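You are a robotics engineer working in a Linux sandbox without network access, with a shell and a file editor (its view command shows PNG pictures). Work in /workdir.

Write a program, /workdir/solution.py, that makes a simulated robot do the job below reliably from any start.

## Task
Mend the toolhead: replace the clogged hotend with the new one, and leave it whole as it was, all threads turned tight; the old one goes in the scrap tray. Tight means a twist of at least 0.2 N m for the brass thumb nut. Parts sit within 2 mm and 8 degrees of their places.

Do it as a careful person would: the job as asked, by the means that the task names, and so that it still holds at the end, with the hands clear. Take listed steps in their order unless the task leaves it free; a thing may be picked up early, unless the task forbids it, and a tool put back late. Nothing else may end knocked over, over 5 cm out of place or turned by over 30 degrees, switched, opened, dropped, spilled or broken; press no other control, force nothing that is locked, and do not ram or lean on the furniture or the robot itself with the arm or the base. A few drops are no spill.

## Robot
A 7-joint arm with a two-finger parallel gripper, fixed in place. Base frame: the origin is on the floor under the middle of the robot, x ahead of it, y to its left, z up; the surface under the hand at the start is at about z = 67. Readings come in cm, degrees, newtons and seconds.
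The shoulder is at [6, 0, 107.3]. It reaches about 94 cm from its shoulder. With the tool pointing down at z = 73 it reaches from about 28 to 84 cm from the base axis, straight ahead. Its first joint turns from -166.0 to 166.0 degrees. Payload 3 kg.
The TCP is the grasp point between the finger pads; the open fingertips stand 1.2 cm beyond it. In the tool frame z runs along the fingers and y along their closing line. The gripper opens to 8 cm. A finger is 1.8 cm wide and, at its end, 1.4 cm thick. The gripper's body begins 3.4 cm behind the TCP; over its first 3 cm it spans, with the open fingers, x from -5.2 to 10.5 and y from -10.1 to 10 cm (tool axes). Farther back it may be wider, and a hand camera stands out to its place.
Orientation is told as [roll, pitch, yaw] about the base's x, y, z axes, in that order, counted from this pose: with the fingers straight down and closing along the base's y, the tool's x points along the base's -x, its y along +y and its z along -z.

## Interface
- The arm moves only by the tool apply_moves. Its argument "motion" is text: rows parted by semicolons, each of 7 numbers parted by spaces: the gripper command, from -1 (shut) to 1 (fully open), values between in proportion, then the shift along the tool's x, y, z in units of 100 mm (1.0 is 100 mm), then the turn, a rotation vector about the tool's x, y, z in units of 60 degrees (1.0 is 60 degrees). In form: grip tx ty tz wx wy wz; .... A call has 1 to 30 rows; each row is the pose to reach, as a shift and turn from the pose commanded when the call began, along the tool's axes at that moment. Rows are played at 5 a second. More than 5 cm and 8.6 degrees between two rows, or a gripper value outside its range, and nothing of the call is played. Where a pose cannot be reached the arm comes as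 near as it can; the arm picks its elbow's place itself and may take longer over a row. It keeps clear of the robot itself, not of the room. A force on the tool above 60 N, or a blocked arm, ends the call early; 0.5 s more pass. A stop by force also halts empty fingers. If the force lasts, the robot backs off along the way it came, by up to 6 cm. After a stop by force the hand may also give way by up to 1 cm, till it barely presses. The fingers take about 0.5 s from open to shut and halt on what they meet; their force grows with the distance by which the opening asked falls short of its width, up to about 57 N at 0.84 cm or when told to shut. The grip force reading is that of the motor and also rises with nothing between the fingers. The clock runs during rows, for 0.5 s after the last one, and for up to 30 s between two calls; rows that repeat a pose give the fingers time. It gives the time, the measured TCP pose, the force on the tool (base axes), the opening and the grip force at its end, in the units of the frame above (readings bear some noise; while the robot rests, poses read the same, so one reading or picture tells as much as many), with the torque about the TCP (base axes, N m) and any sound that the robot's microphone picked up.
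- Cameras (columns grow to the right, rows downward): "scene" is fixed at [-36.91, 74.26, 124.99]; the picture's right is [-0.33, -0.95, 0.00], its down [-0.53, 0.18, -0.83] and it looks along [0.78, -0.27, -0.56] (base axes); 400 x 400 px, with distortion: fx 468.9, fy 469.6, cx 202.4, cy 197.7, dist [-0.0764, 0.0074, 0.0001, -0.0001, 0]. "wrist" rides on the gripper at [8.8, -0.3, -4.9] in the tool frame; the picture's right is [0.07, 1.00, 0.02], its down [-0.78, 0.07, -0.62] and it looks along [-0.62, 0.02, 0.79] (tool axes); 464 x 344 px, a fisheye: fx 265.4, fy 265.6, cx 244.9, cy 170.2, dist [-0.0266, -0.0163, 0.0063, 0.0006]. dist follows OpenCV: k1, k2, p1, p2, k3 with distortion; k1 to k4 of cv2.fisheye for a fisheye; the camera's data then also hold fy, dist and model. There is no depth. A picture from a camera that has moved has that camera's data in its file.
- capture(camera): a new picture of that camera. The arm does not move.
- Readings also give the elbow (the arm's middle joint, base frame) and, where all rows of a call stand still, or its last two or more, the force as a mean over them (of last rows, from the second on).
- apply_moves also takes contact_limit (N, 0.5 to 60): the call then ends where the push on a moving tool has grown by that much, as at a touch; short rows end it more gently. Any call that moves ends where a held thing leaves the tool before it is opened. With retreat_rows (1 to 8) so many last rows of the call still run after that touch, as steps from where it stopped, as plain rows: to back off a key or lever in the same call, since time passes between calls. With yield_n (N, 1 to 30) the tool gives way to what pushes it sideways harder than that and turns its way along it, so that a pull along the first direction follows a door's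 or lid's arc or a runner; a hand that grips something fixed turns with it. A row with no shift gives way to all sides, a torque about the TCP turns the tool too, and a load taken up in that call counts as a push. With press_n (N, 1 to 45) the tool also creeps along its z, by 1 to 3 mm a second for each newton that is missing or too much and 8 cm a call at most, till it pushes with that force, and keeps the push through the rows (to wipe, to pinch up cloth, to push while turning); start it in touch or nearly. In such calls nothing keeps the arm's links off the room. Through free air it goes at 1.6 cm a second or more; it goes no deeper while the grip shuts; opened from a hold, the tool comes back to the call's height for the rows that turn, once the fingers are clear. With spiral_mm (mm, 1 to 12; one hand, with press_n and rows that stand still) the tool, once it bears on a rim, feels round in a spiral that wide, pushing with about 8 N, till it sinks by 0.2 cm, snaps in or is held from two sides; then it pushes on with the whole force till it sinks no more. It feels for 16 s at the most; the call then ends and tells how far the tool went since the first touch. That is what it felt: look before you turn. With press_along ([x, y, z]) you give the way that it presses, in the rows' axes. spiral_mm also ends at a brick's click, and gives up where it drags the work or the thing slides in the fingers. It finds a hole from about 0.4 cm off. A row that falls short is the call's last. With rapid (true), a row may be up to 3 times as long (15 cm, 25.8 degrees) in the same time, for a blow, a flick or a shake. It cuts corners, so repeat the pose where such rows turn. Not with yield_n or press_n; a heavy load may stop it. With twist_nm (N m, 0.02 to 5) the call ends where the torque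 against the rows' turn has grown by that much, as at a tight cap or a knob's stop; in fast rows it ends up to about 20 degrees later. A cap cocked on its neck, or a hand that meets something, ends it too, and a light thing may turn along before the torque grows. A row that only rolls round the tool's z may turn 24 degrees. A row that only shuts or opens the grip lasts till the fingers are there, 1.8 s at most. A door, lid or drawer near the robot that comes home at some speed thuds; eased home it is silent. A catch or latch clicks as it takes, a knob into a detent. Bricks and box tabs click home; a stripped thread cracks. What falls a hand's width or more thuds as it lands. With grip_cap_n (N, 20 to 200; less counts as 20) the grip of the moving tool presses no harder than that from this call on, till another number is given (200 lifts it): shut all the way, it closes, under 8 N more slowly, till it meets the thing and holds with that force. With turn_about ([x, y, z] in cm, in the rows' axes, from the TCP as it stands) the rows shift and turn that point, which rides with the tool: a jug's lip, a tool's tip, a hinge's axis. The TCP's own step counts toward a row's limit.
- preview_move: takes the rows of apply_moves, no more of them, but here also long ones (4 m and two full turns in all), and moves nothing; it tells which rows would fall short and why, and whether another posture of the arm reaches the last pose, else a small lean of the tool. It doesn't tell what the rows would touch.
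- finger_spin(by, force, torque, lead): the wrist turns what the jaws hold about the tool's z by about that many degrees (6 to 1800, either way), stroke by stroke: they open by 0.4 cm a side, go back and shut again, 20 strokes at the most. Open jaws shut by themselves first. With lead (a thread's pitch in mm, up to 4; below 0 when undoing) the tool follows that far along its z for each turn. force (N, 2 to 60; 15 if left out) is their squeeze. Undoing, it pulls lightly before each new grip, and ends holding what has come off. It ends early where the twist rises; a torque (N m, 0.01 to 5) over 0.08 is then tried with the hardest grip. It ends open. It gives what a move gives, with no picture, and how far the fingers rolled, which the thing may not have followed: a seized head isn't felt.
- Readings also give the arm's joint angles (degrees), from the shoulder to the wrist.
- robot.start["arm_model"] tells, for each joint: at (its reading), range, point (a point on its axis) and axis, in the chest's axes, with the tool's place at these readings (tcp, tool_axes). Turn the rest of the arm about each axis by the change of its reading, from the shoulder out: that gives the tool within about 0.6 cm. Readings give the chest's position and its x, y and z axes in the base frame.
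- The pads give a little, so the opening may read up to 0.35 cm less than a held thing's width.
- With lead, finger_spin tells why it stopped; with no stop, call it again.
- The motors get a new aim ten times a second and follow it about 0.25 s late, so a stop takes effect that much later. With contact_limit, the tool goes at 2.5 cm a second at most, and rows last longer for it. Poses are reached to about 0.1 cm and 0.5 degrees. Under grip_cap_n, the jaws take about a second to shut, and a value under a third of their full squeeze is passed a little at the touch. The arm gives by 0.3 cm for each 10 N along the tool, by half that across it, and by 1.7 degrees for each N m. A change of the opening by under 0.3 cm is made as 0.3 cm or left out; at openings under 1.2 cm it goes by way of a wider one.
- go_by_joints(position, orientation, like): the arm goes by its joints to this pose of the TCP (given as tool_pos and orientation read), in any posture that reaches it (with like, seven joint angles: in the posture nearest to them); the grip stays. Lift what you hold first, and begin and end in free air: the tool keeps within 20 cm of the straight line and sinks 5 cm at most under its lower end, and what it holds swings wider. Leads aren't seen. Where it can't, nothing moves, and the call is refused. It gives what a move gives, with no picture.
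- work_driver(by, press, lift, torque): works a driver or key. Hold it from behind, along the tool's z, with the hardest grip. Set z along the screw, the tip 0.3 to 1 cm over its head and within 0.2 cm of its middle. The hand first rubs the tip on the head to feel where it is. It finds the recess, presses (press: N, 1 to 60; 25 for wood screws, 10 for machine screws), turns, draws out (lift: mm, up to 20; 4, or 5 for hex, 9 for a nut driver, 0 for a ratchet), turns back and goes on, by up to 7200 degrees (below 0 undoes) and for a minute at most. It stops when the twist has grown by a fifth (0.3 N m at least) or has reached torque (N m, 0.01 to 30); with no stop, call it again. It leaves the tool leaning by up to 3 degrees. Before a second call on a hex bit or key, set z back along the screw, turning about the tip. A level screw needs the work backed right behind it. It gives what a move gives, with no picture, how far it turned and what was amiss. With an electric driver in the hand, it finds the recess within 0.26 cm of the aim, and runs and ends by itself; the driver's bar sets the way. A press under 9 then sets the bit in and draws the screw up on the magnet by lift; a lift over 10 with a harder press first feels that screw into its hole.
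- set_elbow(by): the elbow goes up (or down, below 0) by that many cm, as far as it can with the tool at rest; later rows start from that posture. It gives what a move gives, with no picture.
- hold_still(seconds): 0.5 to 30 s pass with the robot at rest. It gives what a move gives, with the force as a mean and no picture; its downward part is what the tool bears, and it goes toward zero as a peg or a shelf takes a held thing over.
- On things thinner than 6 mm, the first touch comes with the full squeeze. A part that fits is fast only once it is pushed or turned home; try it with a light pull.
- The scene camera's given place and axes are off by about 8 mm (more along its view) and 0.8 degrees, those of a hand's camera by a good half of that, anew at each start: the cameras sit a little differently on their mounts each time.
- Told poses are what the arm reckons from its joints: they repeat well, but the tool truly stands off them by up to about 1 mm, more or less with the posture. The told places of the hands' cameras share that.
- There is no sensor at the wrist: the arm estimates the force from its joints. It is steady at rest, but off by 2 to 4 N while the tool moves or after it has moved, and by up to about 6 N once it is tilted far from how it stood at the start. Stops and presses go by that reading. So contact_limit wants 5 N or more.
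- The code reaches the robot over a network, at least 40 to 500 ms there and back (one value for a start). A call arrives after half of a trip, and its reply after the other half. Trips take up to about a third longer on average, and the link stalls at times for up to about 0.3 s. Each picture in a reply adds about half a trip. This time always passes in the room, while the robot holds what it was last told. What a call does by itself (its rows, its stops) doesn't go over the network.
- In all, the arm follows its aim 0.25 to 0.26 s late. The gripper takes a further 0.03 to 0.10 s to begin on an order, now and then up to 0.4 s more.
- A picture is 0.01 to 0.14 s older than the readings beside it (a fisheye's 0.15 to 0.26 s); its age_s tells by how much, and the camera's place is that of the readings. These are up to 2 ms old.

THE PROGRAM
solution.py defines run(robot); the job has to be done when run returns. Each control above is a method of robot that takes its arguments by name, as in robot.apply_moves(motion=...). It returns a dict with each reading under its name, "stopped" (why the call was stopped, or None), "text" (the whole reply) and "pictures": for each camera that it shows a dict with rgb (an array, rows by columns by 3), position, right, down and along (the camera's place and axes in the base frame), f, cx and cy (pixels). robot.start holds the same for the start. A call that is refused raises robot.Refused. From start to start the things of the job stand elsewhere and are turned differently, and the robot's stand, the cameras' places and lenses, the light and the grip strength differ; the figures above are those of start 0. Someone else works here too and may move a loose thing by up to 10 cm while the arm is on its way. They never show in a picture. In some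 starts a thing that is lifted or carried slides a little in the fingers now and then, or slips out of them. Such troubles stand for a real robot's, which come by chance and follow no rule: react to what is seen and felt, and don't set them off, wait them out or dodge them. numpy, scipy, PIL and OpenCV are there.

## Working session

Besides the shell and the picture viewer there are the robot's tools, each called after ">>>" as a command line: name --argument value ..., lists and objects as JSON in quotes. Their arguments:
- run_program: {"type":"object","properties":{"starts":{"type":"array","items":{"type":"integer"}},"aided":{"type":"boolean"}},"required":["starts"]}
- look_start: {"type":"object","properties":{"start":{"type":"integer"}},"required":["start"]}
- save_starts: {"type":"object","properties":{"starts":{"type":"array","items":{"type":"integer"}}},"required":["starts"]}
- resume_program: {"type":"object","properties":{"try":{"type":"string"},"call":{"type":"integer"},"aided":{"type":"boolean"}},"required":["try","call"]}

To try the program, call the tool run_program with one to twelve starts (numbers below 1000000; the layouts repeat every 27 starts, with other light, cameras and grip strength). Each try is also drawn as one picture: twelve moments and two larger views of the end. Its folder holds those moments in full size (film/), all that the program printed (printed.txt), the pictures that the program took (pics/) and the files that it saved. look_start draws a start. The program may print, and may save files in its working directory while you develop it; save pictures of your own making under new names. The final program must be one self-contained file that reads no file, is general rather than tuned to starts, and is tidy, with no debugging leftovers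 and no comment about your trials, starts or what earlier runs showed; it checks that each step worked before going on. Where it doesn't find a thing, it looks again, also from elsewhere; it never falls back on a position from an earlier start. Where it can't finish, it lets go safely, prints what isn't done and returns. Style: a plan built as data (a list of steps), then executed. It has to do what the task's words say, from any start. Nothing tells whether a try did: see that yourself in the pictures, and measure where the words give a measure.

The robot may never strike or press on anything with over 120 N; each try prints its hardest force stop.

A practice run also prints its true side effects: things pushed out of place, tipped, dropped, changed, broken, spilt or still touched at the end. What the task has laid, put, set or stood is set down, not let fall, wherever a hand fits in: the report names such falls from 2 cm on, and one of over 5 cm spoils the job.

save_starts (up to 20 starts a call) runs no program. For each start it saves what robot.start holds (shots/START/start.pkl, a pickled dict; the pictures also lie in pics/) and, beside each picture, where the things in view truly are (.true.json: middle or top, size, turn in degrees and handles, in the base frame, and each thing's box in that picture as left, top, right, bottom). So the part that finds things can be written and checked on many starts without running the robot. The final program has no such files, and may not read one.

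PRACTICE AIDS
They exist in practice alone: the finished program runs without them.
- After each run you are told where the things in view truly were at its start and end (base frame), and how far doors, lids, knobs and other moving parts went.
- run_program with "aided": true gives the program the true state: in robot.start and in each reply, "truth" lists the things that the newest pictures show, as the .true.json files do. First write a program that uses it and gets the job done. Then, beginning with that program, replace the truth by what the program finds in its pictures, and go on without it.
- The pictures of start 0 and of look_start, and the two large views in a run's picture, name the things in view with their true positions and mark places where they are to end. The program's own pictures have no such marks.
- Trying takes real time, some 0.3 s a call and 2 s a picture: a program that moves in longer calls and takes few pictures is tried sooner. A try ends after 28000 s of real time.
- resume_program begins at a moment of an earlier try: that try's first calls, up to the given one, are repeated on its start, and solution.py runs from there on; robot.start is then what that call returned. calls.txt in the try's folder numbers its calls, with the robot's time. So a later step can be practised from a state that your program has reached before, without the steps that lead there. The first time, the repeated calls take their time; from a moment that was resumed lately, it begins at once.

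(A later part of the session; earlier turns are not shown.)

```bash
cd /workdir && cat src/47_scene.py src/50_arm.py
```

```text
# ---------------------------------------------------------------- the workplace

CELL, MAP_REACH = 0.25, 42.0
SKY = 2000.0  # the height from which the maps are drawn


class Scene:
    """What is known of the workplace. Its maps lie in the toolhead's frame."""

    def __init__(self, head, size, palette):
        self.head, self.size, self.palette = head, size, palette
        self.mount = Shape(MOUNT, size)
        cradle = shift(*size * CRADLE)
        nuts = [Nut(name, size, shift(0, size * side * STUD_Y, size * (POST_TOP + PLATE_TOP)), (-9, 9 * side))
                for name, side in zip(("right nut", "left nut"), SIDES)]
        mounted = [*nuts, Shroud("shroud", size, shift(z=size * POST_TOP), (-10, 0)),
                   CloggedHotend("clogged hotend", size, cradle)]
        for part in mounted:
            part.pose = head @ part.seat
        self.parts = {part.name: part for part in [*mounted, Hotend("new hotend", size, cradle)]}
        x, y = np.mgrid[-MAP_REACH:MAP_REACH:CELL, -MAP_REACH:MAP_REACH:CELL]
        self.cells = np.stack([x, y, 0 * x], -1)
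        self.bare = np.zeros(x.shape, bool)  # where the bench has been seen free of other things
        self.clutter = np.zeros(x.shape)     # how high the other things may stand

    @property
    def bench(self):
        return self.head[2, 3]

    def bodies(self, but=None):
        return [(self.mount, self.head)] + [(part.shape, part.pose) for part in self.parts.values()
                                            if part is not but and part.pose is not None]

    def seated(self, part, pose):
        return part.seat is not None and np.allclose(pose, self.head @ part.seat, atol=0.35)

    def neighbours(self, part):
        """The loose things so near to the part that it may have knocked them."""
        return [other for other in self.parts.values()
                if other is not part and other.pose is not None and not self.seated(other, other.pose)
                and norm((other.pose - part.pose)[:3, 3]) < other.shape.radius + part.shape.radius + 2]

    def read(self, chart, points):
        """A map's values under the points."""
        cells = np.rint((apply(inv(self.head), points)[..., :2] + MAP_REACH) / CELL).astype(int)
        return chart[tuple(np.moveaxis(np.clip(cells, 0, len(chart) - 1), -1, 0))]

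    def heights(self, but=None, margin=0.0):
        """A map of how high things stand above the bench, each widened by the margin."""
        sky = self.head[:3, 3] + SKY * UP
        rays = apply(self.head, self.cells.reshape(-1, 3)) - sky
        known = SKY * (1 - cast(self.bodies(but), sky, rays)[0]).reshape(self.bare.shape)
        return ndimage.maximum_filter(np.maximum(known, self.clutter), 2 * round(margin / CELL) + 1)

    def sink(self, heights, points):
        """How deep the deepest of the points lies under a map of heights."""
        return (self.read(heights, points) + self.bench - points[..., 2]).max(-1)

    def map_bench(self, views):
        """Maps the bare bench, low clutter, and the leaflets that slope up behind the toolhead."""
        seen, bare, shaded, paper = np.zeros((4, *self.bare.shape), bool)
        for view in views:
            pixels = view.project(apply(self.head, self.cells))
            shown = view.covers(pixels)
            shown[shown] = np.isinf(view.paints(self.bodies(), pixels[shown])[0])
            seen |= shown
            for chart, paints in ((bare, ["bench"]), (shaded, ["burnt", "brass"]), (paper, ["paper", "white"])):
                chart[shown] |= self.palette.shows(view.colours(pixels[shown]), paints)
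        low = ndimage.binary_opening(seen & ~bare & ~shaded, np.ones((5, 5)))
        self.clutter[:] = 0
        low &= ~ndimage.binary_propagation(low & (self.heights(margin=1.0) > 0), mask=low)
        sheet = ndimage.binary_opening(paper & ~bare & (self.cells[..., 0] > 8), np.ones((4, 10)))
        slope = 1.5 * CELL * np.cumsum(np.maximum.accumulate(sheet, 0), 0)
        self.clutter = np.maximum(0.8 * low, np.minimum(ndimage.grey_closing(slope, (1, 40)), 30))
        self.bare = ndimage.binary_closing(bare, np.ones((5, 5)))

    def free_place(self, part):
        """The free place on the bench that is nearest to where the part is best kept, or None."""
        room = CELL * ndimage.distance_transform_edt(self.bare & (self.heights(but=part) <= 0))
        places = self.cells[::4, ::4].reshape(-1, 3)
        places = places[np.argsort(norm(places[:, :2] - part.parking, axis=1))[:900]]
        free = self.read(room, apply(self.head, places[:, None] + part.shape.skin[::3])).min(1) > 2.6
        return self.head @ shift(*places[free][0]) if free.any() else None

    def refine(self, part, views, start, known=True):
        """The part's pose near where it is known or guessed to be, and how sure it is; sure is
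        above 1. For a guess, its colours have to stand out from the surroundings."""
        scene = self.bodies(but=part)
        play, reaches = ((0.3, 4.0), (8, 5, 3, 2)) if known else ((0.5, 12.0), (10, 7, 5, 3, 2))

        def build(x):
            return [(part.shape, shift(*x[:3]) @ start @ turn(*x[3:]))]

        x, shares = fit(views, build, np.repeat(play, 3), reaches, scene, spacing=2.0)
        pose, confirmed = part.settled(build(x)[0][1]), statistics.median_low(shares)
        log("refine", part.name, known, x, np.array(shares), angle_between(pose[:3, 2], UP))  #dev
        if known:
            return pose, min(confirmed, shares[-1]) / part.least
        support = max(self.palette.support(view, part.shape, [pose], scene)[0] for view in views)
        return pose, min(confirmed / part.least, support / 0.5)

    def note(self, part, pose):
        """Takes down a measured pose; a part that is seen in its seat has no play to speak of."""
        part.pose = self.head @ part.seat if self.seated(part, pose) else pose

    def confirm(self, part, views):
        """Whether the part is still about where it was; its pose is brought up to date."""
        pose, sure = self.refine(part, views, part.pose)
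        if sure > 1:
            self.note(part, pose)
        return sure > 1

    def unmoved(self, part, view):
        """Whether the part's colours fill the place where it was."""
        log("unmoved", self.palette.support(view, part.shape, [part.pose], self.bodies(but=part)))  #dev
        return self.palette.support(view, part.shape, [part.pose], self.bodies(but=part))[0] > 2.3

    def buried(self, part, pose):
        """Whether the part, in this pose, would lie in or under other things."""
        sky, points = self.head[:3, 3] + SKY * UP, apply(pose, part.shape.skin[::3])
        cover = SKY * (1 - cast(self.bodies(but=part), sky, points - sky)[0])
        return np.mean(np.maximum(cover, self.bench - points[:, 2]) > 0.6) > 0.2

    def at_hand(self, place):
        """Whether a place on the bench is on the map, clear of the leaflets and in the arm's reach."""
        return (norm(place - self.head[:3, 3]) < MAP_REACH and self.read(self.clutter, place) < 2
                and norm((place - SHOULDER)[:2]) < ARM_REACH)

    def guesses(self, part, view):
        """Likely poses of the part, from the patches of its colour in a view."""
        scene, camera, scored = self.bodies(but=part), view.pose[:3, 3], []
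        ways = [rest @ shift(*-part.size * np.array(middle)) for rest in part.rests for middle in part.middles]
        for patch in self.palette.blobs(view, part.marks)[:12]:
            middle, _ = cv2.minEnclosingCircle(np.float32(view.on_level(patch, self.bench + 1)[:, :2]))
            place = np.array([*middle, self.bench + 1])
            ray, area = unit(place - camera), len(patch) * (norm(place - camera) / view.focal[0]) ** 2
            if not (part.area[0] < area < part.area[1] and ray[2] < -0.55 and self.at_hand(place)):
                continue
            ground = max(self.bench, camera[2] + ray[2] * cast(scene, camera, ray[None])[0][0])
            for floor, lying in itertools.product({self.bench, ground}, ways):
                place = camera + ray * (floor - apply(lying, part.shape.skin)[:, 2].min() - camera[2]) / ray[2]
                poses = [shift(*place) @ turn(z=yaw) @ lying for yaw in part.yaws]
                scores = self.palette.support(view, part.shape, poses, scene)
                scored += [(scores[i], poses[i]) for i in np.argsort(-scores)[:max(4 // len(part.rests), 1)]]
        scored.sort(key=lambda pair: -pair[0])
        return itertools.islice((pose for score, pose in scored if score > 0 and not self.buried(part, pose)), 8)

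    def locate(self, part, views):
        """Whether the part is found in the views; its pose is brought up to date."""
        found = [self.refine(part, views, guess, known=False) for view in views for guess in self.guesses(part, view)]
        found = [(self.head @ part.righted(inv(self.head) @ pose), sure)
                 for pose, sure in found if sure > 1 and not self.buried(part, pose)]
        if part.pose is not None:
            pose, sure = self.refine(part, views, part.pose)
            found += [(pose, 1.2 * sure)] if sure > 1 else []
        if found:
            self.note(part, max(found, key=lambda pair: pair[1])[0])
        return bool(found)

    def in_hand(self, part, view, tool, grip):
        """The held part's pose in the tool's frame, near grip, or None if it isn't made out."""
        scene = self.bodies(but=part)
        slides = [shift(x, 0, z) @ turn(y=pitch) @ grip for x in np.linspace(-1, 1, 9)
                  for z in np.linspace(-0.75, 0.75, 7) for pitch in (-20, 0, 20)]
        gains = self.palette.support(view, part.shape, [tool @ slide for slide in slides], scene)
        found = []
        for start, pitch, favour in ((grip, 0.5, 1.2), (slides[np.argmax(gains)], 3, 1.0)):
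            def build(x):
                return [(part.shape, tool @ shift(*x[:3]) @ turn(*x[3:]) @ start)]

            x, (confirmed,) = fit([view], build, [0.15, 0.04, 0.1, 1, pitch, 0.3], (10, 6, 4, 2, 2), scene, 1.5)
            log("in_hand", part.name, x, confirmed, gains.max())  #dev
            found.append((favour * confirmed, inv(tool) @ build(x)[0][1]))
        confirmed, grip = max(found, key=lambda pair: pair[0])
        return grip if confirmed > 0.3 else None

    def measure_tray(self, view):
        """Whether the view shows the scrap tray, a red box of some 10 cm; it is added to the parts."""
        for patch in self.palette.blobs(view, ["red"])[:4]:
            rim = view.on_level(patch, self.bench + 2.6)
            middle, sides, yaw = cv2.minAreaRect(np.float32(rim[:, :2]))
            if not (7 < min(sides) and max(sides) < 18):
                continue
            start = shift(*middle, self.bench) @ turn(z=yaw)
            shape = Shape(tray(*sides, 2.6))

            def build(x):
                return [(shape, start @ shift(x[0], x[1]) @ turn(z=x[2]) @ np.diag([*1 + x[3:], 1]))]

            x, (confirmed,) = fit([view], build, [1, 1, 5, 0.1, 0.1, 0.05], (8, 5, 3, 2), self.bodies())
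            log("tray", sides, x, confirmed)  #dev
            if confirmed > 0.6:
                part = Tray("scrap tray", np.array([*sides, 2.6]) * (1 + x[3:]))
                part.pose = start @ shift(x[0], x[1]) @ turn(z=x[2])
                self.parts[part.name] = part
                return True
        return False

    def head_in(self, view):
        """The toolhead's pose as this view has it, which cancels the arm's error in this posture."""
        def build(x):
            return [(self.mount, self.head @ shift(*x[:3]) @ turn(*x[3:]))]

        x, (confirmed,) = fit([view], build, [0.1] * 3 + [0.15] * 3, (6, 4, 2, 2), self.bodies()[1:], 2.0)
        log("head_in", x, confirmed)  #dev
        return build(x)[0][1] if confirmed > 0.3 else self.head


# ---------------------------------------------------------------- the arm

WRIST_MIDDLE, WRIST_PLAY = -45.0, 140.0  # the last joint's range, less a margin
HARD, LIGHT = 200, 22                    # limits of the grip's force (N)
MAST_FREE = 98.0                         # up to this bearing the forearm is clear of the stand's mast
OVER_THE_MAST = [(170, 48, 4, 0), (170, 48, 40, -45), (170, 31, 79, -95), (70, 31, 79, -95)]


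class Setback(Exception):
    """A step has not worked, and may be tried again."""


def upright(point, yaw, lean=0.0, roll=0.0):
    """A tool pose with the fingers down. The camera looks along yaw; a lean raises it."""
    return shift(*point) @ turn(z=yaw) @ DOWN @ turn(x=roll) @ turn(y=lean)


def yaw_and_tilt(tool):
    """A tool pose's turn about the vertical, and its tilt after that as a rotation vector."""
    rotation = Rotation.from_matrix((tool @ DOWN)[:3, :3])
    yaw = 2 * np.degrees(np.arctan2(*rotation.as_quat()[2:]))
    return yaw, rotation_vector(tool @ DOWN @ turn(z=-yaw))


def wrist_angle(tool, near=WRIST_MIDDLE):
    """About where the last joint stands in a tool pose."""
    return near + wrap(heading(tool[:3, 3] - SHOULDER) - yaw_and_tilt(tool)[0] - near)


def outstretched(tool):
    """Whether a tool pose takes the wrist too far from the shoulder."""
    outward, fingers = (tool[:3, 3] - SHOULDER) * [1, 1, 0], tool[:3, 2]
    wrist = tool[:3, 3] - 20.7 * fingers - 8.8 * unit(outward - fingers * (fingers @ outward))
    return norm(wrist - SHOULDER) > 70.4


def comfortable(tool):
    """Whether the arm reaches a tool pose well within its joints' ranges."""
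    outward = unit((tool[:3, 3] - SHOULDER) * [1, 1, 0])
    return (tool[2, 2] < -0.65 and tool[:3, 2] @ outward > -0.42 and not outstretched(tool)
            and abs(wrist_angle(tool) - WRIST_MIDDLE) < WRIST_PLAY)


def within_reach(tool, pivot):
    """The tool pose, leant about a point by as much as the arm needs to get there."""
    axis = unit(np.cross(pivot - SHOULDER, UP))
    poses = [shift(*pivot) @ turn(*angle * axis) @ shift(*-pivot) @ tool for angle in range(0, 30, 2)]
    return next((pose for pose in poses if not outstretched(pose)), poses[-1])


class Arm:
    """Moves the hand by poses in the base frame, and keeps the latest readings."""

    def __init__(self, robot):
        self.robot, self.reading = robot, robot.start
        self.aim = self.pose                     # the pose last commanded
        self.opening = self.reading["grip_width"]  # the opening last commanded
        self.eye = np.eye(4)                     # the camera's true pose against its told one

    @property
    def pose(self):
        return tool_pose(self.reading)

    def look(self):
        """A view, taken at rest in free air; there the reading also corrects the reckoned aim."""
        self.reading = self.robot.hold_still(seconds=0.5)
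        off = inv(self.aim) @ self.pose
        log("aim off", (self.pose - self.aim)[:3, 3], self.aim[:3, :3] @ rotation_vector(off))  #dev
        self.aim = self.aim @ shift(*0.3 * off[:3, 3]) @ turn(*0.2 * rotation_vector(off))
        picture = self.robot.capture(camera="wrist")["pictures"]["wrist"]
        keep(picture, self)  #dev
        return View(picture, hand(self.pose, self.reading["grip_width"]), self.eye)

    def play(self, rows, **options):
        """Plays rows of (opening, shift, turn) in cm and degrees; tells whether all were played."""
        rows = np.array(rows, float)
        scaled = rows / [4, 10, 10, 10, 60, 60, 60] - [1, 0, 0, 0, 0, 0, 0]
        scaled[:, 0] = np.clip(scaled[:, 0], -1, 1)
        motion = "; ".join(" ".join(f"{value:.5f}" for value in row) for row in scaled)
        self.reading = self.robot.apply_moves(motion=motion, **options)
        self.opening, last = rows[-1, 0], rows[-1]
        touched = "row's line" in str(self.reading["stopped"])
        if touched:
            way = np.vstack([np.linspace(a, b, 20) for a, b in zip([0 * last, *rows], rows)])
            last = way[np.argmin(norm(apply(self.aim, way[:, 1:4]) - self.pose[:3, 3], axis=1))]
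        self.aim = self.aim @ shift(*last[1:4]) @ turn(*last[4:])
        off = inv(self.aim) @ self.pose
        played = not self.reading["stopped"] and norm(off[:3, 3]) < 0.8 and np.trace(off) > 3.995
        if not played and not touched:
            self.aim = self.pose
        return played

    def open(self, opening, force=HARD):
        """Sends the fingers to an opening, and gives the one at which they halt."""
        self.play([(opening, 0, 0, 0, 0, 0, 0)], grip_cap_n=force)
        return self.reading["grip_width"]

    def line(self, goal, pace):
        """Poses, a row apart, to the goal; the hand turns the way that its last joint allows."""
        (yaw, tilt), (_, last_tilt) = yaw_and_tilt(self.aim), yaw_and_tilt(goal)
        here, way = self.aim[:3, 3], goal[:3, 3] - self.aim[:3, 3]
        swing = (wrap(heading(goal[:3, 3] - SHOULDER) - heading(here - SHOULDER))
                 + wrist_angle(self.aim, self.reading["joint angles"][6]) - wrist_angle(goal))
        count = int(max(norm(way) / pace, (abs(swing) + norm(last_tilt - tilt)) / 8)) + 1
        return [shift(*here + part * way) @ turn(*tilt + part * (last_tilt - tilt))
                @ turn(z=yaw + part * swing) @ DOWN for part in np.linspace(0, 1, count + 1)]

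    def follow(self, poses, pace, **options):
        """Goes through the poses at up to pace cm a row; tells whether it has arrived."""
        path = [self.aim]
        for pose in poses:
            way = pose[:3, 3] - path[-1][:3, 3]
            count = int(norm(way) / pace / 1.2) + 1
            path += [shift(*way * (step / count - 1)) @ pose for step in range(1, count + 1)]
        for first in range(1, len(path), 30):
            steps = [inv(self.aim) @ pose for pose in path[first:first + 30]]
            rows = [(self.opening, *step[:3, 3], *rotation_vector(step)) for step in steps]
            if not self.play(rows, **options):
                return False
        return True

    def move(self, goal, pace=3.5, **options):
        return self.follow(self.line(goal, pace)[1:], pace, **options)

    def feel(self, goal, pace=0.3, limit=6.0):
        """Moves gently to the goal, or till it touches something; tells whether it has arrived."""
        for _ in range(3):
            before = self.pose[:3, 3]
            if self.move(goal, pace, contact_limit=limit):
                return True
            if norm(self.pose[:3, 3] - before) < 0.1:
                break
        return False

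    def approach(self, goal, heights):
        """Comes down over the goal by these heights, and learns meanwhile by how much the arm
        falls beside its aim. Gives the aim that makes up for it."""
        aim = goal
        for height in heights:
            if self.feel(shift(z=height) @ aim):
                aim = shift(*0.8 * (goal - self.pose)[:2, 3]) @ aim
        return aim

    def wiggle(self, goal, sway):
        """Sinks slowly to the goal, swaying along the tool's x, or till it meets something."""
        rise = (self.aim - goal)[2, 3]
        self.follow([shift(z=rise * (1 - row / 28)) @ goal @ shift(x=sway * np.sin(row * np.pi / 4))
                     for row in range(1, 29)], 1.0, contact_limit=7)

    def swing(self, bearing, reach, height, lean):
        """Goes by the joints, elbow up, to a place that is counted from the shoulder."""
        tool = upright(SHOULDER + apply(turn(z=bearing), [reach, 0, height]), bearing, lean)
        angles = Rotation.from_matrix((tool @ DOWN)[:3, :3]).as_euler("xyz", degrees=True)
        self.reading = self.robot.go_by_joints(position=tool[:3, 3].tolist(), orientation=angles.tolist(),
                                               like=[float(bearing), 0, 0, 110, 0, 60, 0])
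        self.aim = self.pose

    def swing_round(self, *place):
        """Likewise, but over the stand's mast if the arm is behind it."""
        try:
            self.swing(*place)
        except self.robot.Refused:
            if heading(self.aim[:3, 3] - SHOULDER) < MAST_FREE:
                raise
            for stop in [*OVER_THE_MAST, place]:
                self.swing(*stop)
```

```bash
cd /workdir && cat src/60_handler.py
```

```text
# ---------------------------------------------------------------- handling things

SQUEEZE = 0.9  # how far under a thing's width the fingers are sent to carry it

# Where the toolhead is looked for: degrees round from where the hand starts, and cm from the shoulder.
SCAN = [(swing + offset, reach) for reach, offset in ((57, 0), (64, -12), (46, -6))
        for swing in (0, -24, 24, -48, 48, -72, 72)]
# Places to look from, in the toolhead's frame: x, y, z, yaw and lean of the hand.
MEASURING_VIEWS = [(0, 0, 17, 0, 0), (1, -1, 11, -50, 0), (0, 0, 12, 0, -15), (2, 0, 10, 0, 0),
                   (0, 0, 12, 0, 20), (0, 1, 11, 70, 0), (-1, 0, 11, 140, 0)]
SURVEY_VIEWS = [(-1, 10, 24, 0, 0), (-5, 8, 24, 0, 20), (-5, -10, 24, 0, 20), (-1, -12, 24, 0, 0)]
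SEARCH_VIEWS = [(2, -4, 16, 90, 10), (0, 0, 18, 160, 10), (2, 6, 16, -50, 10), (0, -20, 20, 60, 10)]


class Handler:
    """Finds, takes, carries and sets down the parts."""

    def __init__(self, robot):
        self.arm = Arm(robot)
        self.home = self.arm.pose[:3, 3]
        self.scene = None
        self.held, self.grip, self.width = None, None, 0.0  # grip: its pose in the tool's frame
        self.missed = []  # the tool poses of grips that have failed

    def hull(self, opening):
        """Points on the hand and on what it holds, in the tool's frame."""
        bodies = hand(np.eye(4), opening)[:2] + ([(self.held.shape, self.grip)] if self.held else [])
        return np.vstack([HAND_BULK, *(apply(pose, shape.skin) for shape, pose in bodies)])

    def check_hold(self):
        """Keeps track of the held part, and notices when it has left the fingers."""
        part, reading = self.held, self.arm.reading
        if not part:
            return
        part.pose = self.arm.pose @ self.grip
        if "left the tool" in str(reading["stopped"]) or reading["grip_width"] < self.width - 0.4:
            self.width = self.arm.open(0.0)
            if self.width < 0.25:
                self.held = None
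                raise Setback(f"the {part.name} has slipped out of the fingers")

    def travel(self, goal, opening=None):
        """Goes to the goal, or stops above it, rising no more than it takes to clear everything.
        Empty fingers go to the opening once they are clear."""
        pace, opening = (2.0, self.arm.opening) if self.held else (3.5, opening)
        heights = self.scene.heights(but=self.held, margin=0.75)
        hull = np.vstack([self.hull(opening), self.hull(self.arm.reading["grip_width"])])
        path = np.array(self.arm.line(goal, pace))
        needed = path[:, 2, 3] + [self.scene.sink(heights, apply(pose, hull)) + 0.7 for pose in path]
        needed = ndimage.maximum_filter1d(needed, 3)
        arch = np.minimum(np.maximum.accumulate(needed), np.maximum.accumulate(needed[::-1])[::-1])
        path[:, 2, 3] = np.maximum(path[:, 2, 3], arch)
        arrived = (path[0] - self.arm.aim)[2, 3] < 0.3 or self.arm.follow(path[:1], pace)
        if arrived:
            self.arm.opening = opening
            arrived = self.arm.follow(path, pace)
        self.check_hold()
        if not arrived:
            self.arm.move(shift(z=2) @ self.arm.aim)
            raise Setback("the arm has not got where it was sent")

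    def look_from(self, x, y, z, yaw, lean):
        head = self.scene.head
        self.travel(within_reach(head @ upright((x, y, z), yaw, lean), apply(head, (x, y, 0))), 8.0)
        return self.arm.look()

    def look_at(self, part, yaw=0, height=None):
        x, y, _ = apply(inv(self.scene.head), part.pose[:3, 3]) + apply(turn(z=yaw), [1.5, 0, 0])
        return self.look_from(x, y, height or 6 + part.shape.radius, yaw, 0)

    def find(self, part):
        """Looks for the part where it was, then all over the bench; a new place is checked closely
        from three sides. Gives the views that show it."""
        before = part.pose
        try:
            first = [] if before is None else [self.look_at(part)]
            for view in itertools.chain(first, (self.look_from(*place) for place in SURVEY_VIEWS + SEARCH_VIEWS)):
                if not self.scene.locate(part, [view]):
                    continue
                truth(part)  #dev
                if before is not None and np.allclose(part.pose, before, atol=0.25):
                    return [view]
                close = [self.look_at(part, yaw) for yaw in (0, 60, 120)]
                if self.scene.locate(part, close):
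                    truth(part)  #dev
                    return close
                part.pose = before
            raise Setback(f"the {part.name} is nowhere to be seen")
        except Setback:
            part.pose = None
            raise

    def choose_grip(self, part):
        """The best grip that the hand has a clear way to: the part's pose in it, its width, the opening."""
        heights, options = self.scene.heights(but=part, margin=CELL), []
        hulls = {}
        for drawback, grip, width in part.grips():
            tool = part.pose @ inv(grip)
            if not comfortable(tool):
                continue
            drawback += 0.02 * abs(wrist_angle(tool)) + 100 * (not part.is_square(part.gripped(grip)))
            drawback += 60 * sum(np.allclose(tool, missed, atol=0.3) for missed in self.missed)
            corners = (0, 0.55 * np.sign(tool[2, 0])) if abs(tool[2, 0]) > 0.3 else (0,)
            for gap, short, corner in itertools.product((1.2, 0.6), (0, 0.2, 0.4, 0.6), corners):
                if width + gap not in hulls:
                    hulls[width + gap] = np.vstack([self.hull(width + gap) - back * UP for back in (0, 1.25, 2.5)])
                sink = self.scene.sink(heights, apply(tool @ shift(corner, 0, -short), hulls[width + gap])) + 0.1
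                cost = drawback + 60 * short + 20 * abs(corner) - 20 * gap + 2000 * max(sink, 0)
                options.append((cost, sink, shift(-corner, 0, short) @ grip, width, width + gap))
        cost, sink, *choice = min(options, key=lambda option: option[0], default=(0, 1))
        log("grip", part.name, cost, sink, choice and (choice[0][:3, 2], apply(choice[0], part.size * np.array(part.holds[0][0])), choice[2] - choice[1], yaw_and_tilt(part.pose @ inv(choice[0]))[1]))  #dev
        if sink > 0.5:
            raise Setback(f"there is no room for the fingers at the {part.name}")
        return choice

    def take(self, part):
        """Picks the part up from wherever it lies now."""
        if self.held is part:
            return
        before, views = part.pose, self.find(part)
        if self.missed or before is None or not np.allclose(part.pose, before, atol=1.0):
            for other in self.scene.neighbours(part):
                self.find(other)
        grip, width, opening = self.choose_grip(part)
        self.travel(part.pose @ inv(grip) @ shift(z=-3.5), opening)
        if not self.scene.confirm(part, [*views, self.arm.look()]):
            raise Setback(f"the {part.name} is no longer where it was")
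        truth(part)  #dev
        grip, width, opening = self.choose_grip(part)
        tool = part.pose @ inv(grip)
        self.travel(tool @ shift(z=-2.5), opening)
        self.arm.feel(tool @ shift(z=-2.0), 0.5)
        self.arm.feel(tool, 0.4)
        short = (inv(self.arm.pose) @ tool)[2, 3]
        if short > 0.35 or abs(self.arm.open(width - SQUEEZE, LIGHT) - width) > 0.45:
            self.missed.append(tool)
            self.back_off(opening)
            raise Setback(f"the fingers have not got hold of the {part.name}")
        self.missed.clear()
        self.arm.open(width - SQUEEZE)
        self.hold(part)
        lifted = self.arm.feel(shift(z=1.6) @ self.arm.aim, 0.4, 15)
        self.check_hold()
        if not lifted:
            self.arm.feel(tool)
            self.let_go()
            raise Setback(f"the {part.name} is caught")

    def hold(self, part):
        self.held, self.width = part, self.arm.reading["grip_width"]
        self.grip = part.gripped(inv(self.arm.pose) @ part.pose)

    def check_grip(self, view):
        """Measures how the held part sits in the fingers, where it may have slid; tells whether
        it could be made out."""
        self.check_hold()
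        grip = self.scene.in_hand(self.held, view, self.arm.pose, self.held.gripped(self.grip))
        if grip is not None:
            self.grip = grip
            self.check_hold()  #dev
            truth(self.held)  #dev
        return grip is not None

    def back_off(self, opening):
        self.arm.open(opening, LIGHT)
        self.arm.move(self.arm.aim @ shift(z=-3.0), 1.5)

    def let_go(self):
        self.check_hold()
        self.held = None
        self.back_off(self.width + 1.0)

    def set_down(self, place):
        """Lowers the held part onto the place, as upright as the hand allows, and lets go."""
        self.check_grip(self.arm.look())
        part, up = self.held, self.grip[:3, 2]
        lean = np.clip(np.degrees(np.arctan2(up[0], -up[2])), *LEANS)
        roll = np.clip(-np.degrees(np.arcsin(up[1])), -15, 15)
        heights, hull = self.scene.heights(but=part, margin=2 * CELL), self.hull(self.width + 1.0)

        def landed(tool):
            return shift(*(place - tool @ self.grip)[:2, 3], place[2, 3] - apply(tool, hull)[:, 2].min()) @ tool

        options = []
        for yaw in range(0, 360, 10):
            tool = landed(place @ upright((0, 0, 0), yaw, lean, roll))
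            tool = landed(within_reach(tool, (tool @ self.grip)[:3, 3]))
            _, askew, tilt = map(angle_between, (tool @ self.grip)[:3, :3].T, self.scene.head[:3, :3].T)
            sink = self.scene.sink(heights, apply(tool, hull))
            options.append((askew + 8 * tilt + 500 * max(sink, 0) + 2000 * (not comfortable(tool)), tool))
        tool = min(options, key=lambda option: option[0])[1]
        self.travel(shift(z=1.2) @ tool)
        self.arm.feel(shift(z=0.5) @ tool, 0.5)
        self.arm.feel(shift(z=-1.0) @ tool, 0.2)
        self.check_hold()
        high = (self.arm.pose - tool)[2, 3]
        log("set_down", part.name, lean, roll, high)  #dev
        if not -0.8 < high < 0.8:
            self.arm.move(shift(z=2) @ self.arm.aim)
            return False
        self.let_go()
        return True

    def set_aside(self, part):
        """Puts the part on a free place of the bench."""
        self.take(part)
        place = self.scene.free_place(part)
        if place is None:
            raise Setback("there is no free place on the bench")
        if not self.set_down(place):
            self.scene.bare &= norm(apply(self.scene.head, self.scene.cells) - place[:3, 3], axis=-1) > 3
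            raise Setback(f"something is in the way under the {part.name}")

    def take_square(self, part):
        """Gets the part into the grip in which it is fitted, by way of the bench if need be."""
        for _ in range(5):
            self.take(part)
            if self.check_grip(self.arm.look()) and part.is_square(self.grip):
                return
            self.set_aside(part)
        raise Setback(f"the {part.name} cannot be taken squarely")

    def insert(self, part, seat, depth, nudges, took=lambda: True):
        """Lowers the part to a seat, given in the toolhead's frame, that it enters by depth.
        Where it stands on an edge instead, or took() denies, it is tried a little to the side."""
        self.take_square(part)
        above = shift(z=depth + 0.7) @ self.scene.head @ seat
        self.travel(above @ inv(self.grip))
        for nudge in nudges:
            self.arm.feel(above @ inv(self.grip), 0.5)
            view = self.arm.look()
            if not (self.check_grip(view) and part.is_square(self.grip)):
                break
            goal = self.scene.head_in(view) @ shift(*nudge) @ seat @ inv(self.grip)
            aim = self.arm.approach(goal, [depth + 0.45, depth + 0.2])
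            if part.sway:
                self.arm.wiggle(shift(z=depth - 0.55) @ aim, part.sway)
            self.arm.feel(shift(z=-0.35) @ aim, 0.15, 7)
            self.check_hold()
            log("insert", part.name, nudge, (inv(self.scene.head) @ self.arm.pose - inv(self.scene.head) @ goal)[:3, 3])  #dev
            truth(part)  #dev
            if (self.arm.pose - goal)[2, 3] < 0.35 and took():
                return
            self.arm.feel(shift(z=(goal - self.arm.aim)[2, 3] + depth + 0.7) @ self.arm.aim, 0.5, 20)
        self.set_aside(part)
        raise Setback(f"the {part.name} has not gone into its place")
```

```bash
cd /workdir && cat src/70_job.py src/80_plan.py; cat dev/build.sh; cat dev/ed.py; cat dev/x_drop.py; cat dev/st.sh
```

```text
# ---------------------------------------------------------------- the steps of the job

STROKE = np.linspace(0, 239, 11)  # the rows of one stroke of the wrist
PITCH = 0.088                     # of the studs, at the design's size
TIGHT = 0.26                      # N m; well over the 0.2 asked, as the reading is noisy


class Job(Handler):

    def find_toolhead(self):
        """Looks round for the toolhead, and takes its size from two more views at different heights."""
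        bearing = min(heading(self.home - SHOULDER), MAST_FREE)
        self.arm.open(8.0)
        for swing, reach in SCAN:
            if bearing + swing > MAST_FREE:
                continue
            self.arm.swing_round(bearing + swing, reach, (self.home - SHOULDER)[2], 5)
            views = [self.arm.look()]
            palette = Palette(views[0])
            poses = [spot_toolhead(views[0], palette)]
            for above in ((0, -3, 27), (0, 3, 17)):
                if poses[-1] is not None:
                    self.arm.move(poses[-1] @ upright(above, 0, 10))
                    views.append(self.arm.look())
                    poses.append(spot_toolhead(views[-1], palette))
            if poses[-1] is None:
                continue
            far, near = ((pose - view.pose)[:3, 3] for pose, view in zip(poses[1:], views[1:]))
            size = (views[2].pose - views[1].pose)[:3, 3] @ (far - near) / norm(far - near) ** 2
            log("size", size)  #dev
            if 0.8 < size < 1.25:
                self.scene = Scene(shift(*(size - 1) * near) @ poses[-1], size, palette)
                return
        raise Setback("the toolhead is nowhere to be seen")

    def measure_toolhead(self):
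        """Fits the toolhead's pose and size, and the camera's seat on the hand, to views from all
        round; a touch on the fan gives the height."""
        views = [self.look_from(*place) for place in MEASURING_VIEWS]
        self.calibrate(views, 0.0, 0.7, (14, 10, 6, 4, 3))
        touch = self.scene.head @ upright((0, 0, self.scene.size * (POST_TOP + FAN_TOP) + TIP), 90)
        self.travel(shift(z=1.5) @ touch, 0.0)
        self.arm.feel(shift(z=-1.2) @ touch, 0.2)
        self.arm.move(shift(z=-0.12) @ self.arm.aim)
        rise = (self.arm.pose - touch)[2, 3]
        self.arm.move(shift(z=4) @ touch)
        if abs(rise) > 1.0:
            raise Setback("the fan is not felt where it is seen")
        self.calibrate(views, rise, 0.003, (8, 4, 2, 2))
        self.scene.palette.learn(views, self.scene.bodies())

    def calibrate(self, views, rise, doubt, reaches):
        """Renews the scene from the views; the fan's top is higher by rise, give or take doubt."""
        scene, eye, top = self.scene, self.arm.eye, POST_TOP + FAN_TOP
        fan = scene.head @ shift(z=scene.size * top + rise)

        def build(x):
            for view in views:
                view.eye = eye @ shift(*x[5:8]) @ turn(*x[8:11])
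            return assembly(fan @ shift(*x[:3]) @ turn(z=x[3]) @ grow(scene.size + x[4]) @ shift(z=-top), x[11:])

        spread = [0.6, 0.6, doubt, 2, 0.03] + [0.5] * 3 + [0.6] * 3 + [0.1] * 2
        x, confirmed = fit(views, build, spread, reaches, scene.bodies()[-1:])
        log("calibrate", rise, x, confirmed)  #dev
        if min(confirmed) < 0.45:
            raise Setback("the views of the toolhead do not agree")
        size = scene.size + x[4]
        self.scene = Scene(build(x)[0][1] @ grow(1 / size), size, scene.palette)
        self.arm.eye = views[0].eye
        truth(self.scene.parts["shroud"])  #dev

    def survey(self):
        """Maps the bench, and makes sure that the tray and the new hotend are there."""
        scene, new = self.scene, self.scene.parts["new hotend"]
        views = [self.look_from(*place) for place in SURVEY_VIEWS]
        scene.map_bench(views)
        more = (self.look_from(*place) for place in SEARCH_VIEWS)
        if not any(scene.measure_tray(view) for view in itertools.chain(views, more)):
            raise Setback("the scrap tray is nowhere to be seen")
        if not any(scene.locate(new, [view]) for view in views[::-1]):
            self.find(new)
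        truth(new), truth(scene.parts["scrap tray"])  #dev
        scene.map_bench(views)

    def at_nut(self, nut, wrist):
        """Brings the open fingers round a nut on its stud, with their tips just above the fan."""
        size = self.scene.size
        point = (*nut.seat[:2, 3], size * (POST_TOP + FAN_TOP) + TIP + 0.12)
        tool = self.scene.head @ upright(point, wrist_angle(self.scene.head @ upright(point, 0)) - wrist)
        self.width = size * nut.holds[0][1]
        self.arm.open(self.width + 0.8)
        if norm((self.arm.aim - tool)[:2, 3]) > 0.4:
            self.travel(tool, self.width + 0.8)
        else:
            self.arm.move(shift(z=max((tool - self.arm.aim)[2, 3], 0)) @ self.arm.aim)
            self.arm.move(shift(z=(self.arm.aim - tool)[2, 3]) @ tool)
        if not self.arm.feel(tool, 0.4):
            self.back_off(self.width + 1.2)
            raise Setback(f"the fingers do not get round the {nut.name}")

    def stroke(self, sense, force):
        """Opens the fingers, winds them back, grips the nut and turns it (sense 1 does it up).
        The wrist is given time to come to rest, or the grip would drag the nut back."""
        rows = [(self.width + 0.7, 0, 0, 0, 0, 0, -sense * angle) for angle in [*STROKE, *STROKE[[-1, -1]]]]
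        rows += [(0, 0, 0, 0, 0, 0, -sense * angle) for angle in STROKE[::-1]]
        if not self.arm.play(rows, grip_cap_n=force):
            raise Setback("a stroke of the wrist has been cut short")
        if abs(self.arm.reading["grip_width"] - self.width) > 0.5:
            raise Setback("the nut is not between the fingers")

    def on_thread(self, pull):
        """Whether the gripped nut resists a light pull. If it doesn't, it stays lifted."""
        aim = self.arm.aim
        self.arm.follow([shift(z=pull) @ aim] * 2, 1.0)
        lag = pull - (self.arm.pose - aim)[2, 3]
        log("lag", lag, self.arm.reading["wrist_force"], nutz())  #dev
        held_back = lag > 0.35 * pull or not self.arm.move(shift(z=1.2) @ aim, 0.3, contact_limit=8)
        if held_back:
            self.arm.move(aim)
        return held_back

    def unscrew(self, nut):
        """Turns the nut by strokes till it lifts off."""
        self.at_nut(nut, WRIST_MIDDLE - 120)
        for _ in range(24):
            self.stroke(-1, HARD)
            if not self.on_thread(0.45):
                nut.pose = self.scene.head @ shift(*nut.seat[:2, 3], self.scene.size * STUD_TOP + 1.1)
                self.hold(nut)
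                self.check_hold()
                return
        raise Setback(f"the {nut.name} has not come off")

    def in_tray(self, part, bin_):
        """Whether the part is seen to lie in the tray."""
        views = self.find(part)
        if not self.scene.locate(bin_, views):
            self.find(bin_)
        return bin_.contains(part)

    def scrap(self, part, bin_):
        """Lays the part in the tray."""
        strayed = not self.held and (part.pose is None or not self.scene.seated(part, part.pose))
        if strayed and self.in_tray(part, bin_):
            return
        self.take(part)
        if bin_.pose is None or not self.scene.unmoved(bin_, self.look_at(bin_, height=5.6)):
            self.find(bin_)
        if not self.set_down(shift(*bin_.pose[:2, 3], self.scene.bench + 0.4)):
            raise Setback("the tray's floor is not where it was expected")
        if not self.in_tray(part, bin_):
            raise Setback(f"the {part.name} is not in the tray")

    def refit(self, part):
        """Puts the hotend or the shroud in its place, and checks how it sits."""
        self.insert(part, part.seat, self.scene.size * part.entry, part.nudges)
        self.let_go()
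        views = [self.look_from(1, 2, 9, 70, 0), self.look_from(2, 0, 9, 0, 0)]
        part.pose, sure = self.scene.refine(part, views, part.pose)
        off = inv(self.scene.head_in(views[-1]) @ part.seat) @ part.pose
        log("sits", part.name, sure, off[:3, 3], angle_between(off[:3, 2], UP))  #dev
        truth(part)  #dev
        if sure < 1 or norm(off[:3, 3] * [1, 1, 0.7]) > part.leeway or angle_between(off[:3, 2], UP) > 7:
            raise Setback(f"the {part.name} does not sit right")
        part.pose = self.scene.head @ part.seat

    def start_nut(self, nut):
        """Sets the nut on its stud and turns it, still in the same grip, till the thread holds."""
        def caught():
            axis, pressed = shift(*nut.pose[:3, 3]), shift(z=-0.12) @ self.arm.aim
            angles = np.linspace(0, wrist_angle(pressed) - WRIST_MIDDLE - 120, 30)
            self.arm.follow([axis @ turn(z=angle) @ inv(axis) @ pressed for angle in angles], 1.0)
            self.arm.move(shift(z=0.08) @ self.arm.aim)
            self.check_hold()
            return self.on_thread(0.4)

        top = shift(*nut.seat[:2, 3], self.scene.size * STUD_TOP - 0.1) @ turn(z=135)
        self.insert(nut, top, 0.1, nut.nudges, caught)
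        self.held, nut.pose = None, self.scene.head @ top

    def gap(self, nut):
        """How far the nut on its stud stands above its seat."""
        self.arm.open(self.width + 1.6)
        view, seat = self.arm.look(), self.scene.head @ nut.seat
        found = []
        for start in np.arange(0, 0.9, 0.2):
            def build(x):
                return [(nut.shape, shift(*x[1] * view.pose[:3, 0]) @ seat @ shift(z=start + x[0]))]

            x, (confirmed,) = fit([view], build, [0.2, 0.1], (5, 3, 2), self.scene.bodies(but=nut))
            found.append((confirmed, start + x[0]))
        confirmed, gap = max(found)
        log("gap", nut.name, gap, confirmed, nutz())  #dev
        if confirmed < 0.25:
            raise Setback(f"the {nut.name} is not seen on its stud")
        nut.pose = self.scene.head @ nut.seat @ shift(z=gap)
        return gap

    def run_down(self, nut):
        """Turns the nut down with so light a grip that the fingers slip once it is seated."""
        advance = self.scene.size * PITCH * STROKE[-1] / 360
        self.at_nut(nut, WRIST_MIDDLE + 120)
        for _ in range(int(max(self.gap(nut), 0) / advance) + 1):
            self.stroke(1, LIGHT)
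            log("stroke", self.arm.reading["torque"], nutz())  #dev
        if self.gap(nut) > 0.25:
            raise Setback(f"the {nut.name} has not gone down")

    def twists(self, count, step):
        """Turns on by small steps, and gives the twist felt after each."""
        for _ in range(count):
            self.arm.move(self.arm.aim @ turn(z=step))
            yield self.arm.reading["torque"][2]

    def tighten(self, nut):
        """Runs the nut down, then turns on with the hardest grip till it is felt to be tight.
        The pads ride over the knurls at last, so it is the peak of the twist that counts."""
        self.run_down(nut)
        self.at_nut(nut, WRIST_MIDDLE)
        idle = np.mean(list(self.twists(8, 3.0)))
        self.arm.open(0.0)
        felt, peak = [0.0, 0.0], 0.0
        for twist in self.twists(24, 3.0):
            felt.append(twist - idle)
            peak = max(peak, np.mean(felt[-3:]))
            if peak > 2 * TIGHT:
                break
        else:
            self.at_nut(nut, WRIST_MIDDLE + 120)
            for _ in range(2):
                self.stroke(1, HARD)
        log("tight", idle, peak, np.array(felt[2:]), nutz())  #dev
        self.back_off(self.width + 0.8)
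        log("after", nutz())  #dev
        if peak < TIGHT:
            raise Setback(f"the {nut.name} is not tight yet")
        print(f"The {nut.name} is tightened to about {peak:.2f} N m.")

    def inspect(self):
        """Withdraws the hand, and checks from above that everything is where it belongs."""
        view = self.look_from(-2, 5, 20, 0, 5)
        for name in ("shroud", "right nut", "left nut"):
            if not self.scene.confirm(self.scene.parts[name], [view]):
                raise Setback(f"the {name} is not seen in its place")

    def give_up(self):
        """Sets down what is held, and takes the hand clear."""
        try:
            if self.held:
                self.set_aside(self.held)
        except (Setback, self.arm.robot.Refused):
            self.arm.feel(shift(z=-12) @ self.arm.aim, 0.5)
        self.arm.open(min(self.arm.reading["grip_width"] + 1.0, 8.0))
        if self.scene:
            self.arm.move(shift(z=self.scene.bench + 20 - self.arm.aim[2, 3]) @ self.arm.aim)


# ---------------------------------------------------------------- the plan

PLAN = [
    ("find the toolhead", Job.find_toolhead),
    ("measure the toolhead", Job.measure_toolhead),
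    ("look over the bench", Job.survey),
    ("unscrew the right nut", Job.unscrew, "right nut"),
    ("set the right nut aside", Job.set_aside, "right nut"),
    ("unscrew the left nut", Job.unscrew, "left nut"),
    ("set the left nut aside", Job.set_aside, "left nut"),
    ("take off the shroud", Job.set_aside, "shroud"),
    ("put the clogged hotend in the scrap tray", Job.scrap, "clogged hotend", "scrap tray"),
    ("fit the new hotend", Job.refit, "new hotend"),
    ("put the shroud back", Job.refit, "shroud"),
    ("start the right nut", Job.start_nut, "right nut"),
    ("tighten the right nut", Job.tighten, "right nut"),
    ("start the left nut", Job.start_nut, "left nut"),
    ("tighten the left nut", Job.tighten, "left nut"),
    ("check the finished toolhead", Job.inspect),
]
ATTEMPTS = 10


def carry_out(job, what, step, *names):
    """Does one step of the plan, and again after a setback; tells whether it has worked."""
    for _ in range(ATTEMPTS):
        try:
            log("=====", what)  #dev
            step(job, *(job.scene.parts[name] for name in names))
            return True
        except (Setback, job.arm.robot.Refused) as setback:
            print(f"{what}: {setback}")
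    return False


def run(robot):
    job = Job(robot)
    DEV["job"] = job  #dev
    for done, step in enumerate(PLAN):
        if not carry_out(job, *step):
            job.give_up()
            print("Not done: " + "; ".join(what for what, *_ in PLAN[done:]))
            return
    print("The toolhead is mended.")
#!/bin/bash
# build.sh [final] | build.sh dev [extra.py]
cd /workdir
if [ "$1" = final ]; then cat src/*.py | grep -v '#dev$' > solution.py; else cat src/*.py dev/tail.py $2 > solution.py; fi
python -m py_compile solution.py && wc -l solution.py
def sub(f,a,b):
    f='/workdir/src/'+[x for x in __import__('os').listdir('/workdir/src') if x.startswith(str(f))][0]
    s=open(f).read(); assert s.count(a)==1,(f,a,s.count(a)); open(f,'w').write(s.replace(a,b))
def between(f,a,b,new):
    f='/workdir/src/'+[x for x in __import__('os').listdir('/workdir/src') if x.startswith(str(f))][0]
    s=open(f).read(); i=s.index(a); j=s.index(b,i) if b else len(s); open(f,'w').write(s[:i]+new+s[j:])

# dev: lets things go on the way, to practise the recovery
_rng = np.random.default_rng(); _D = dict(n=0, on=False)
_travel, _play = Handler.travel, Arm.play
def travel(self, goal, opening=None):
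    far = norm((goal - self.arm.aim)[:2, 3]) > 4
    _D['on'] = bool(self.held) and far and _D['n'] < 6 and _rng.random() < (0.55 if 'nut' in self.held.name else 0.3)
    try: return _travel(self, goal, opening)
    finally: _D['on'] = False
def play(self, rows, **o):
    if _D['on'] and len(rows) > 3:
        _D['on'] = False; _D['n'] += 1; k = _rng.integers(0, len(rows) - 1); w = rows[0][0]
        rows = np.array(rows[:k + 4], float); rows[k:, 0] += 2.2; log('PRINT DROP', DEV['job'].held.name, k)
        _play(self, rows, **o); _play(self, [(w, 0, 0, 0, 0, 0, 0)]); return False
    return _play(self, rows, **o)
Handler.travel, Arm.play = travel, play
#!/bin/bash
# st.sh RUN pattern
for d in $(ls -d /workdir/runs/$1_start* | sort -t t -k3 -n); do grep -E "$2" $d/log.txt | sed "s/^/${d##*start}: /" | cut -c1-${3:-200}; done
```

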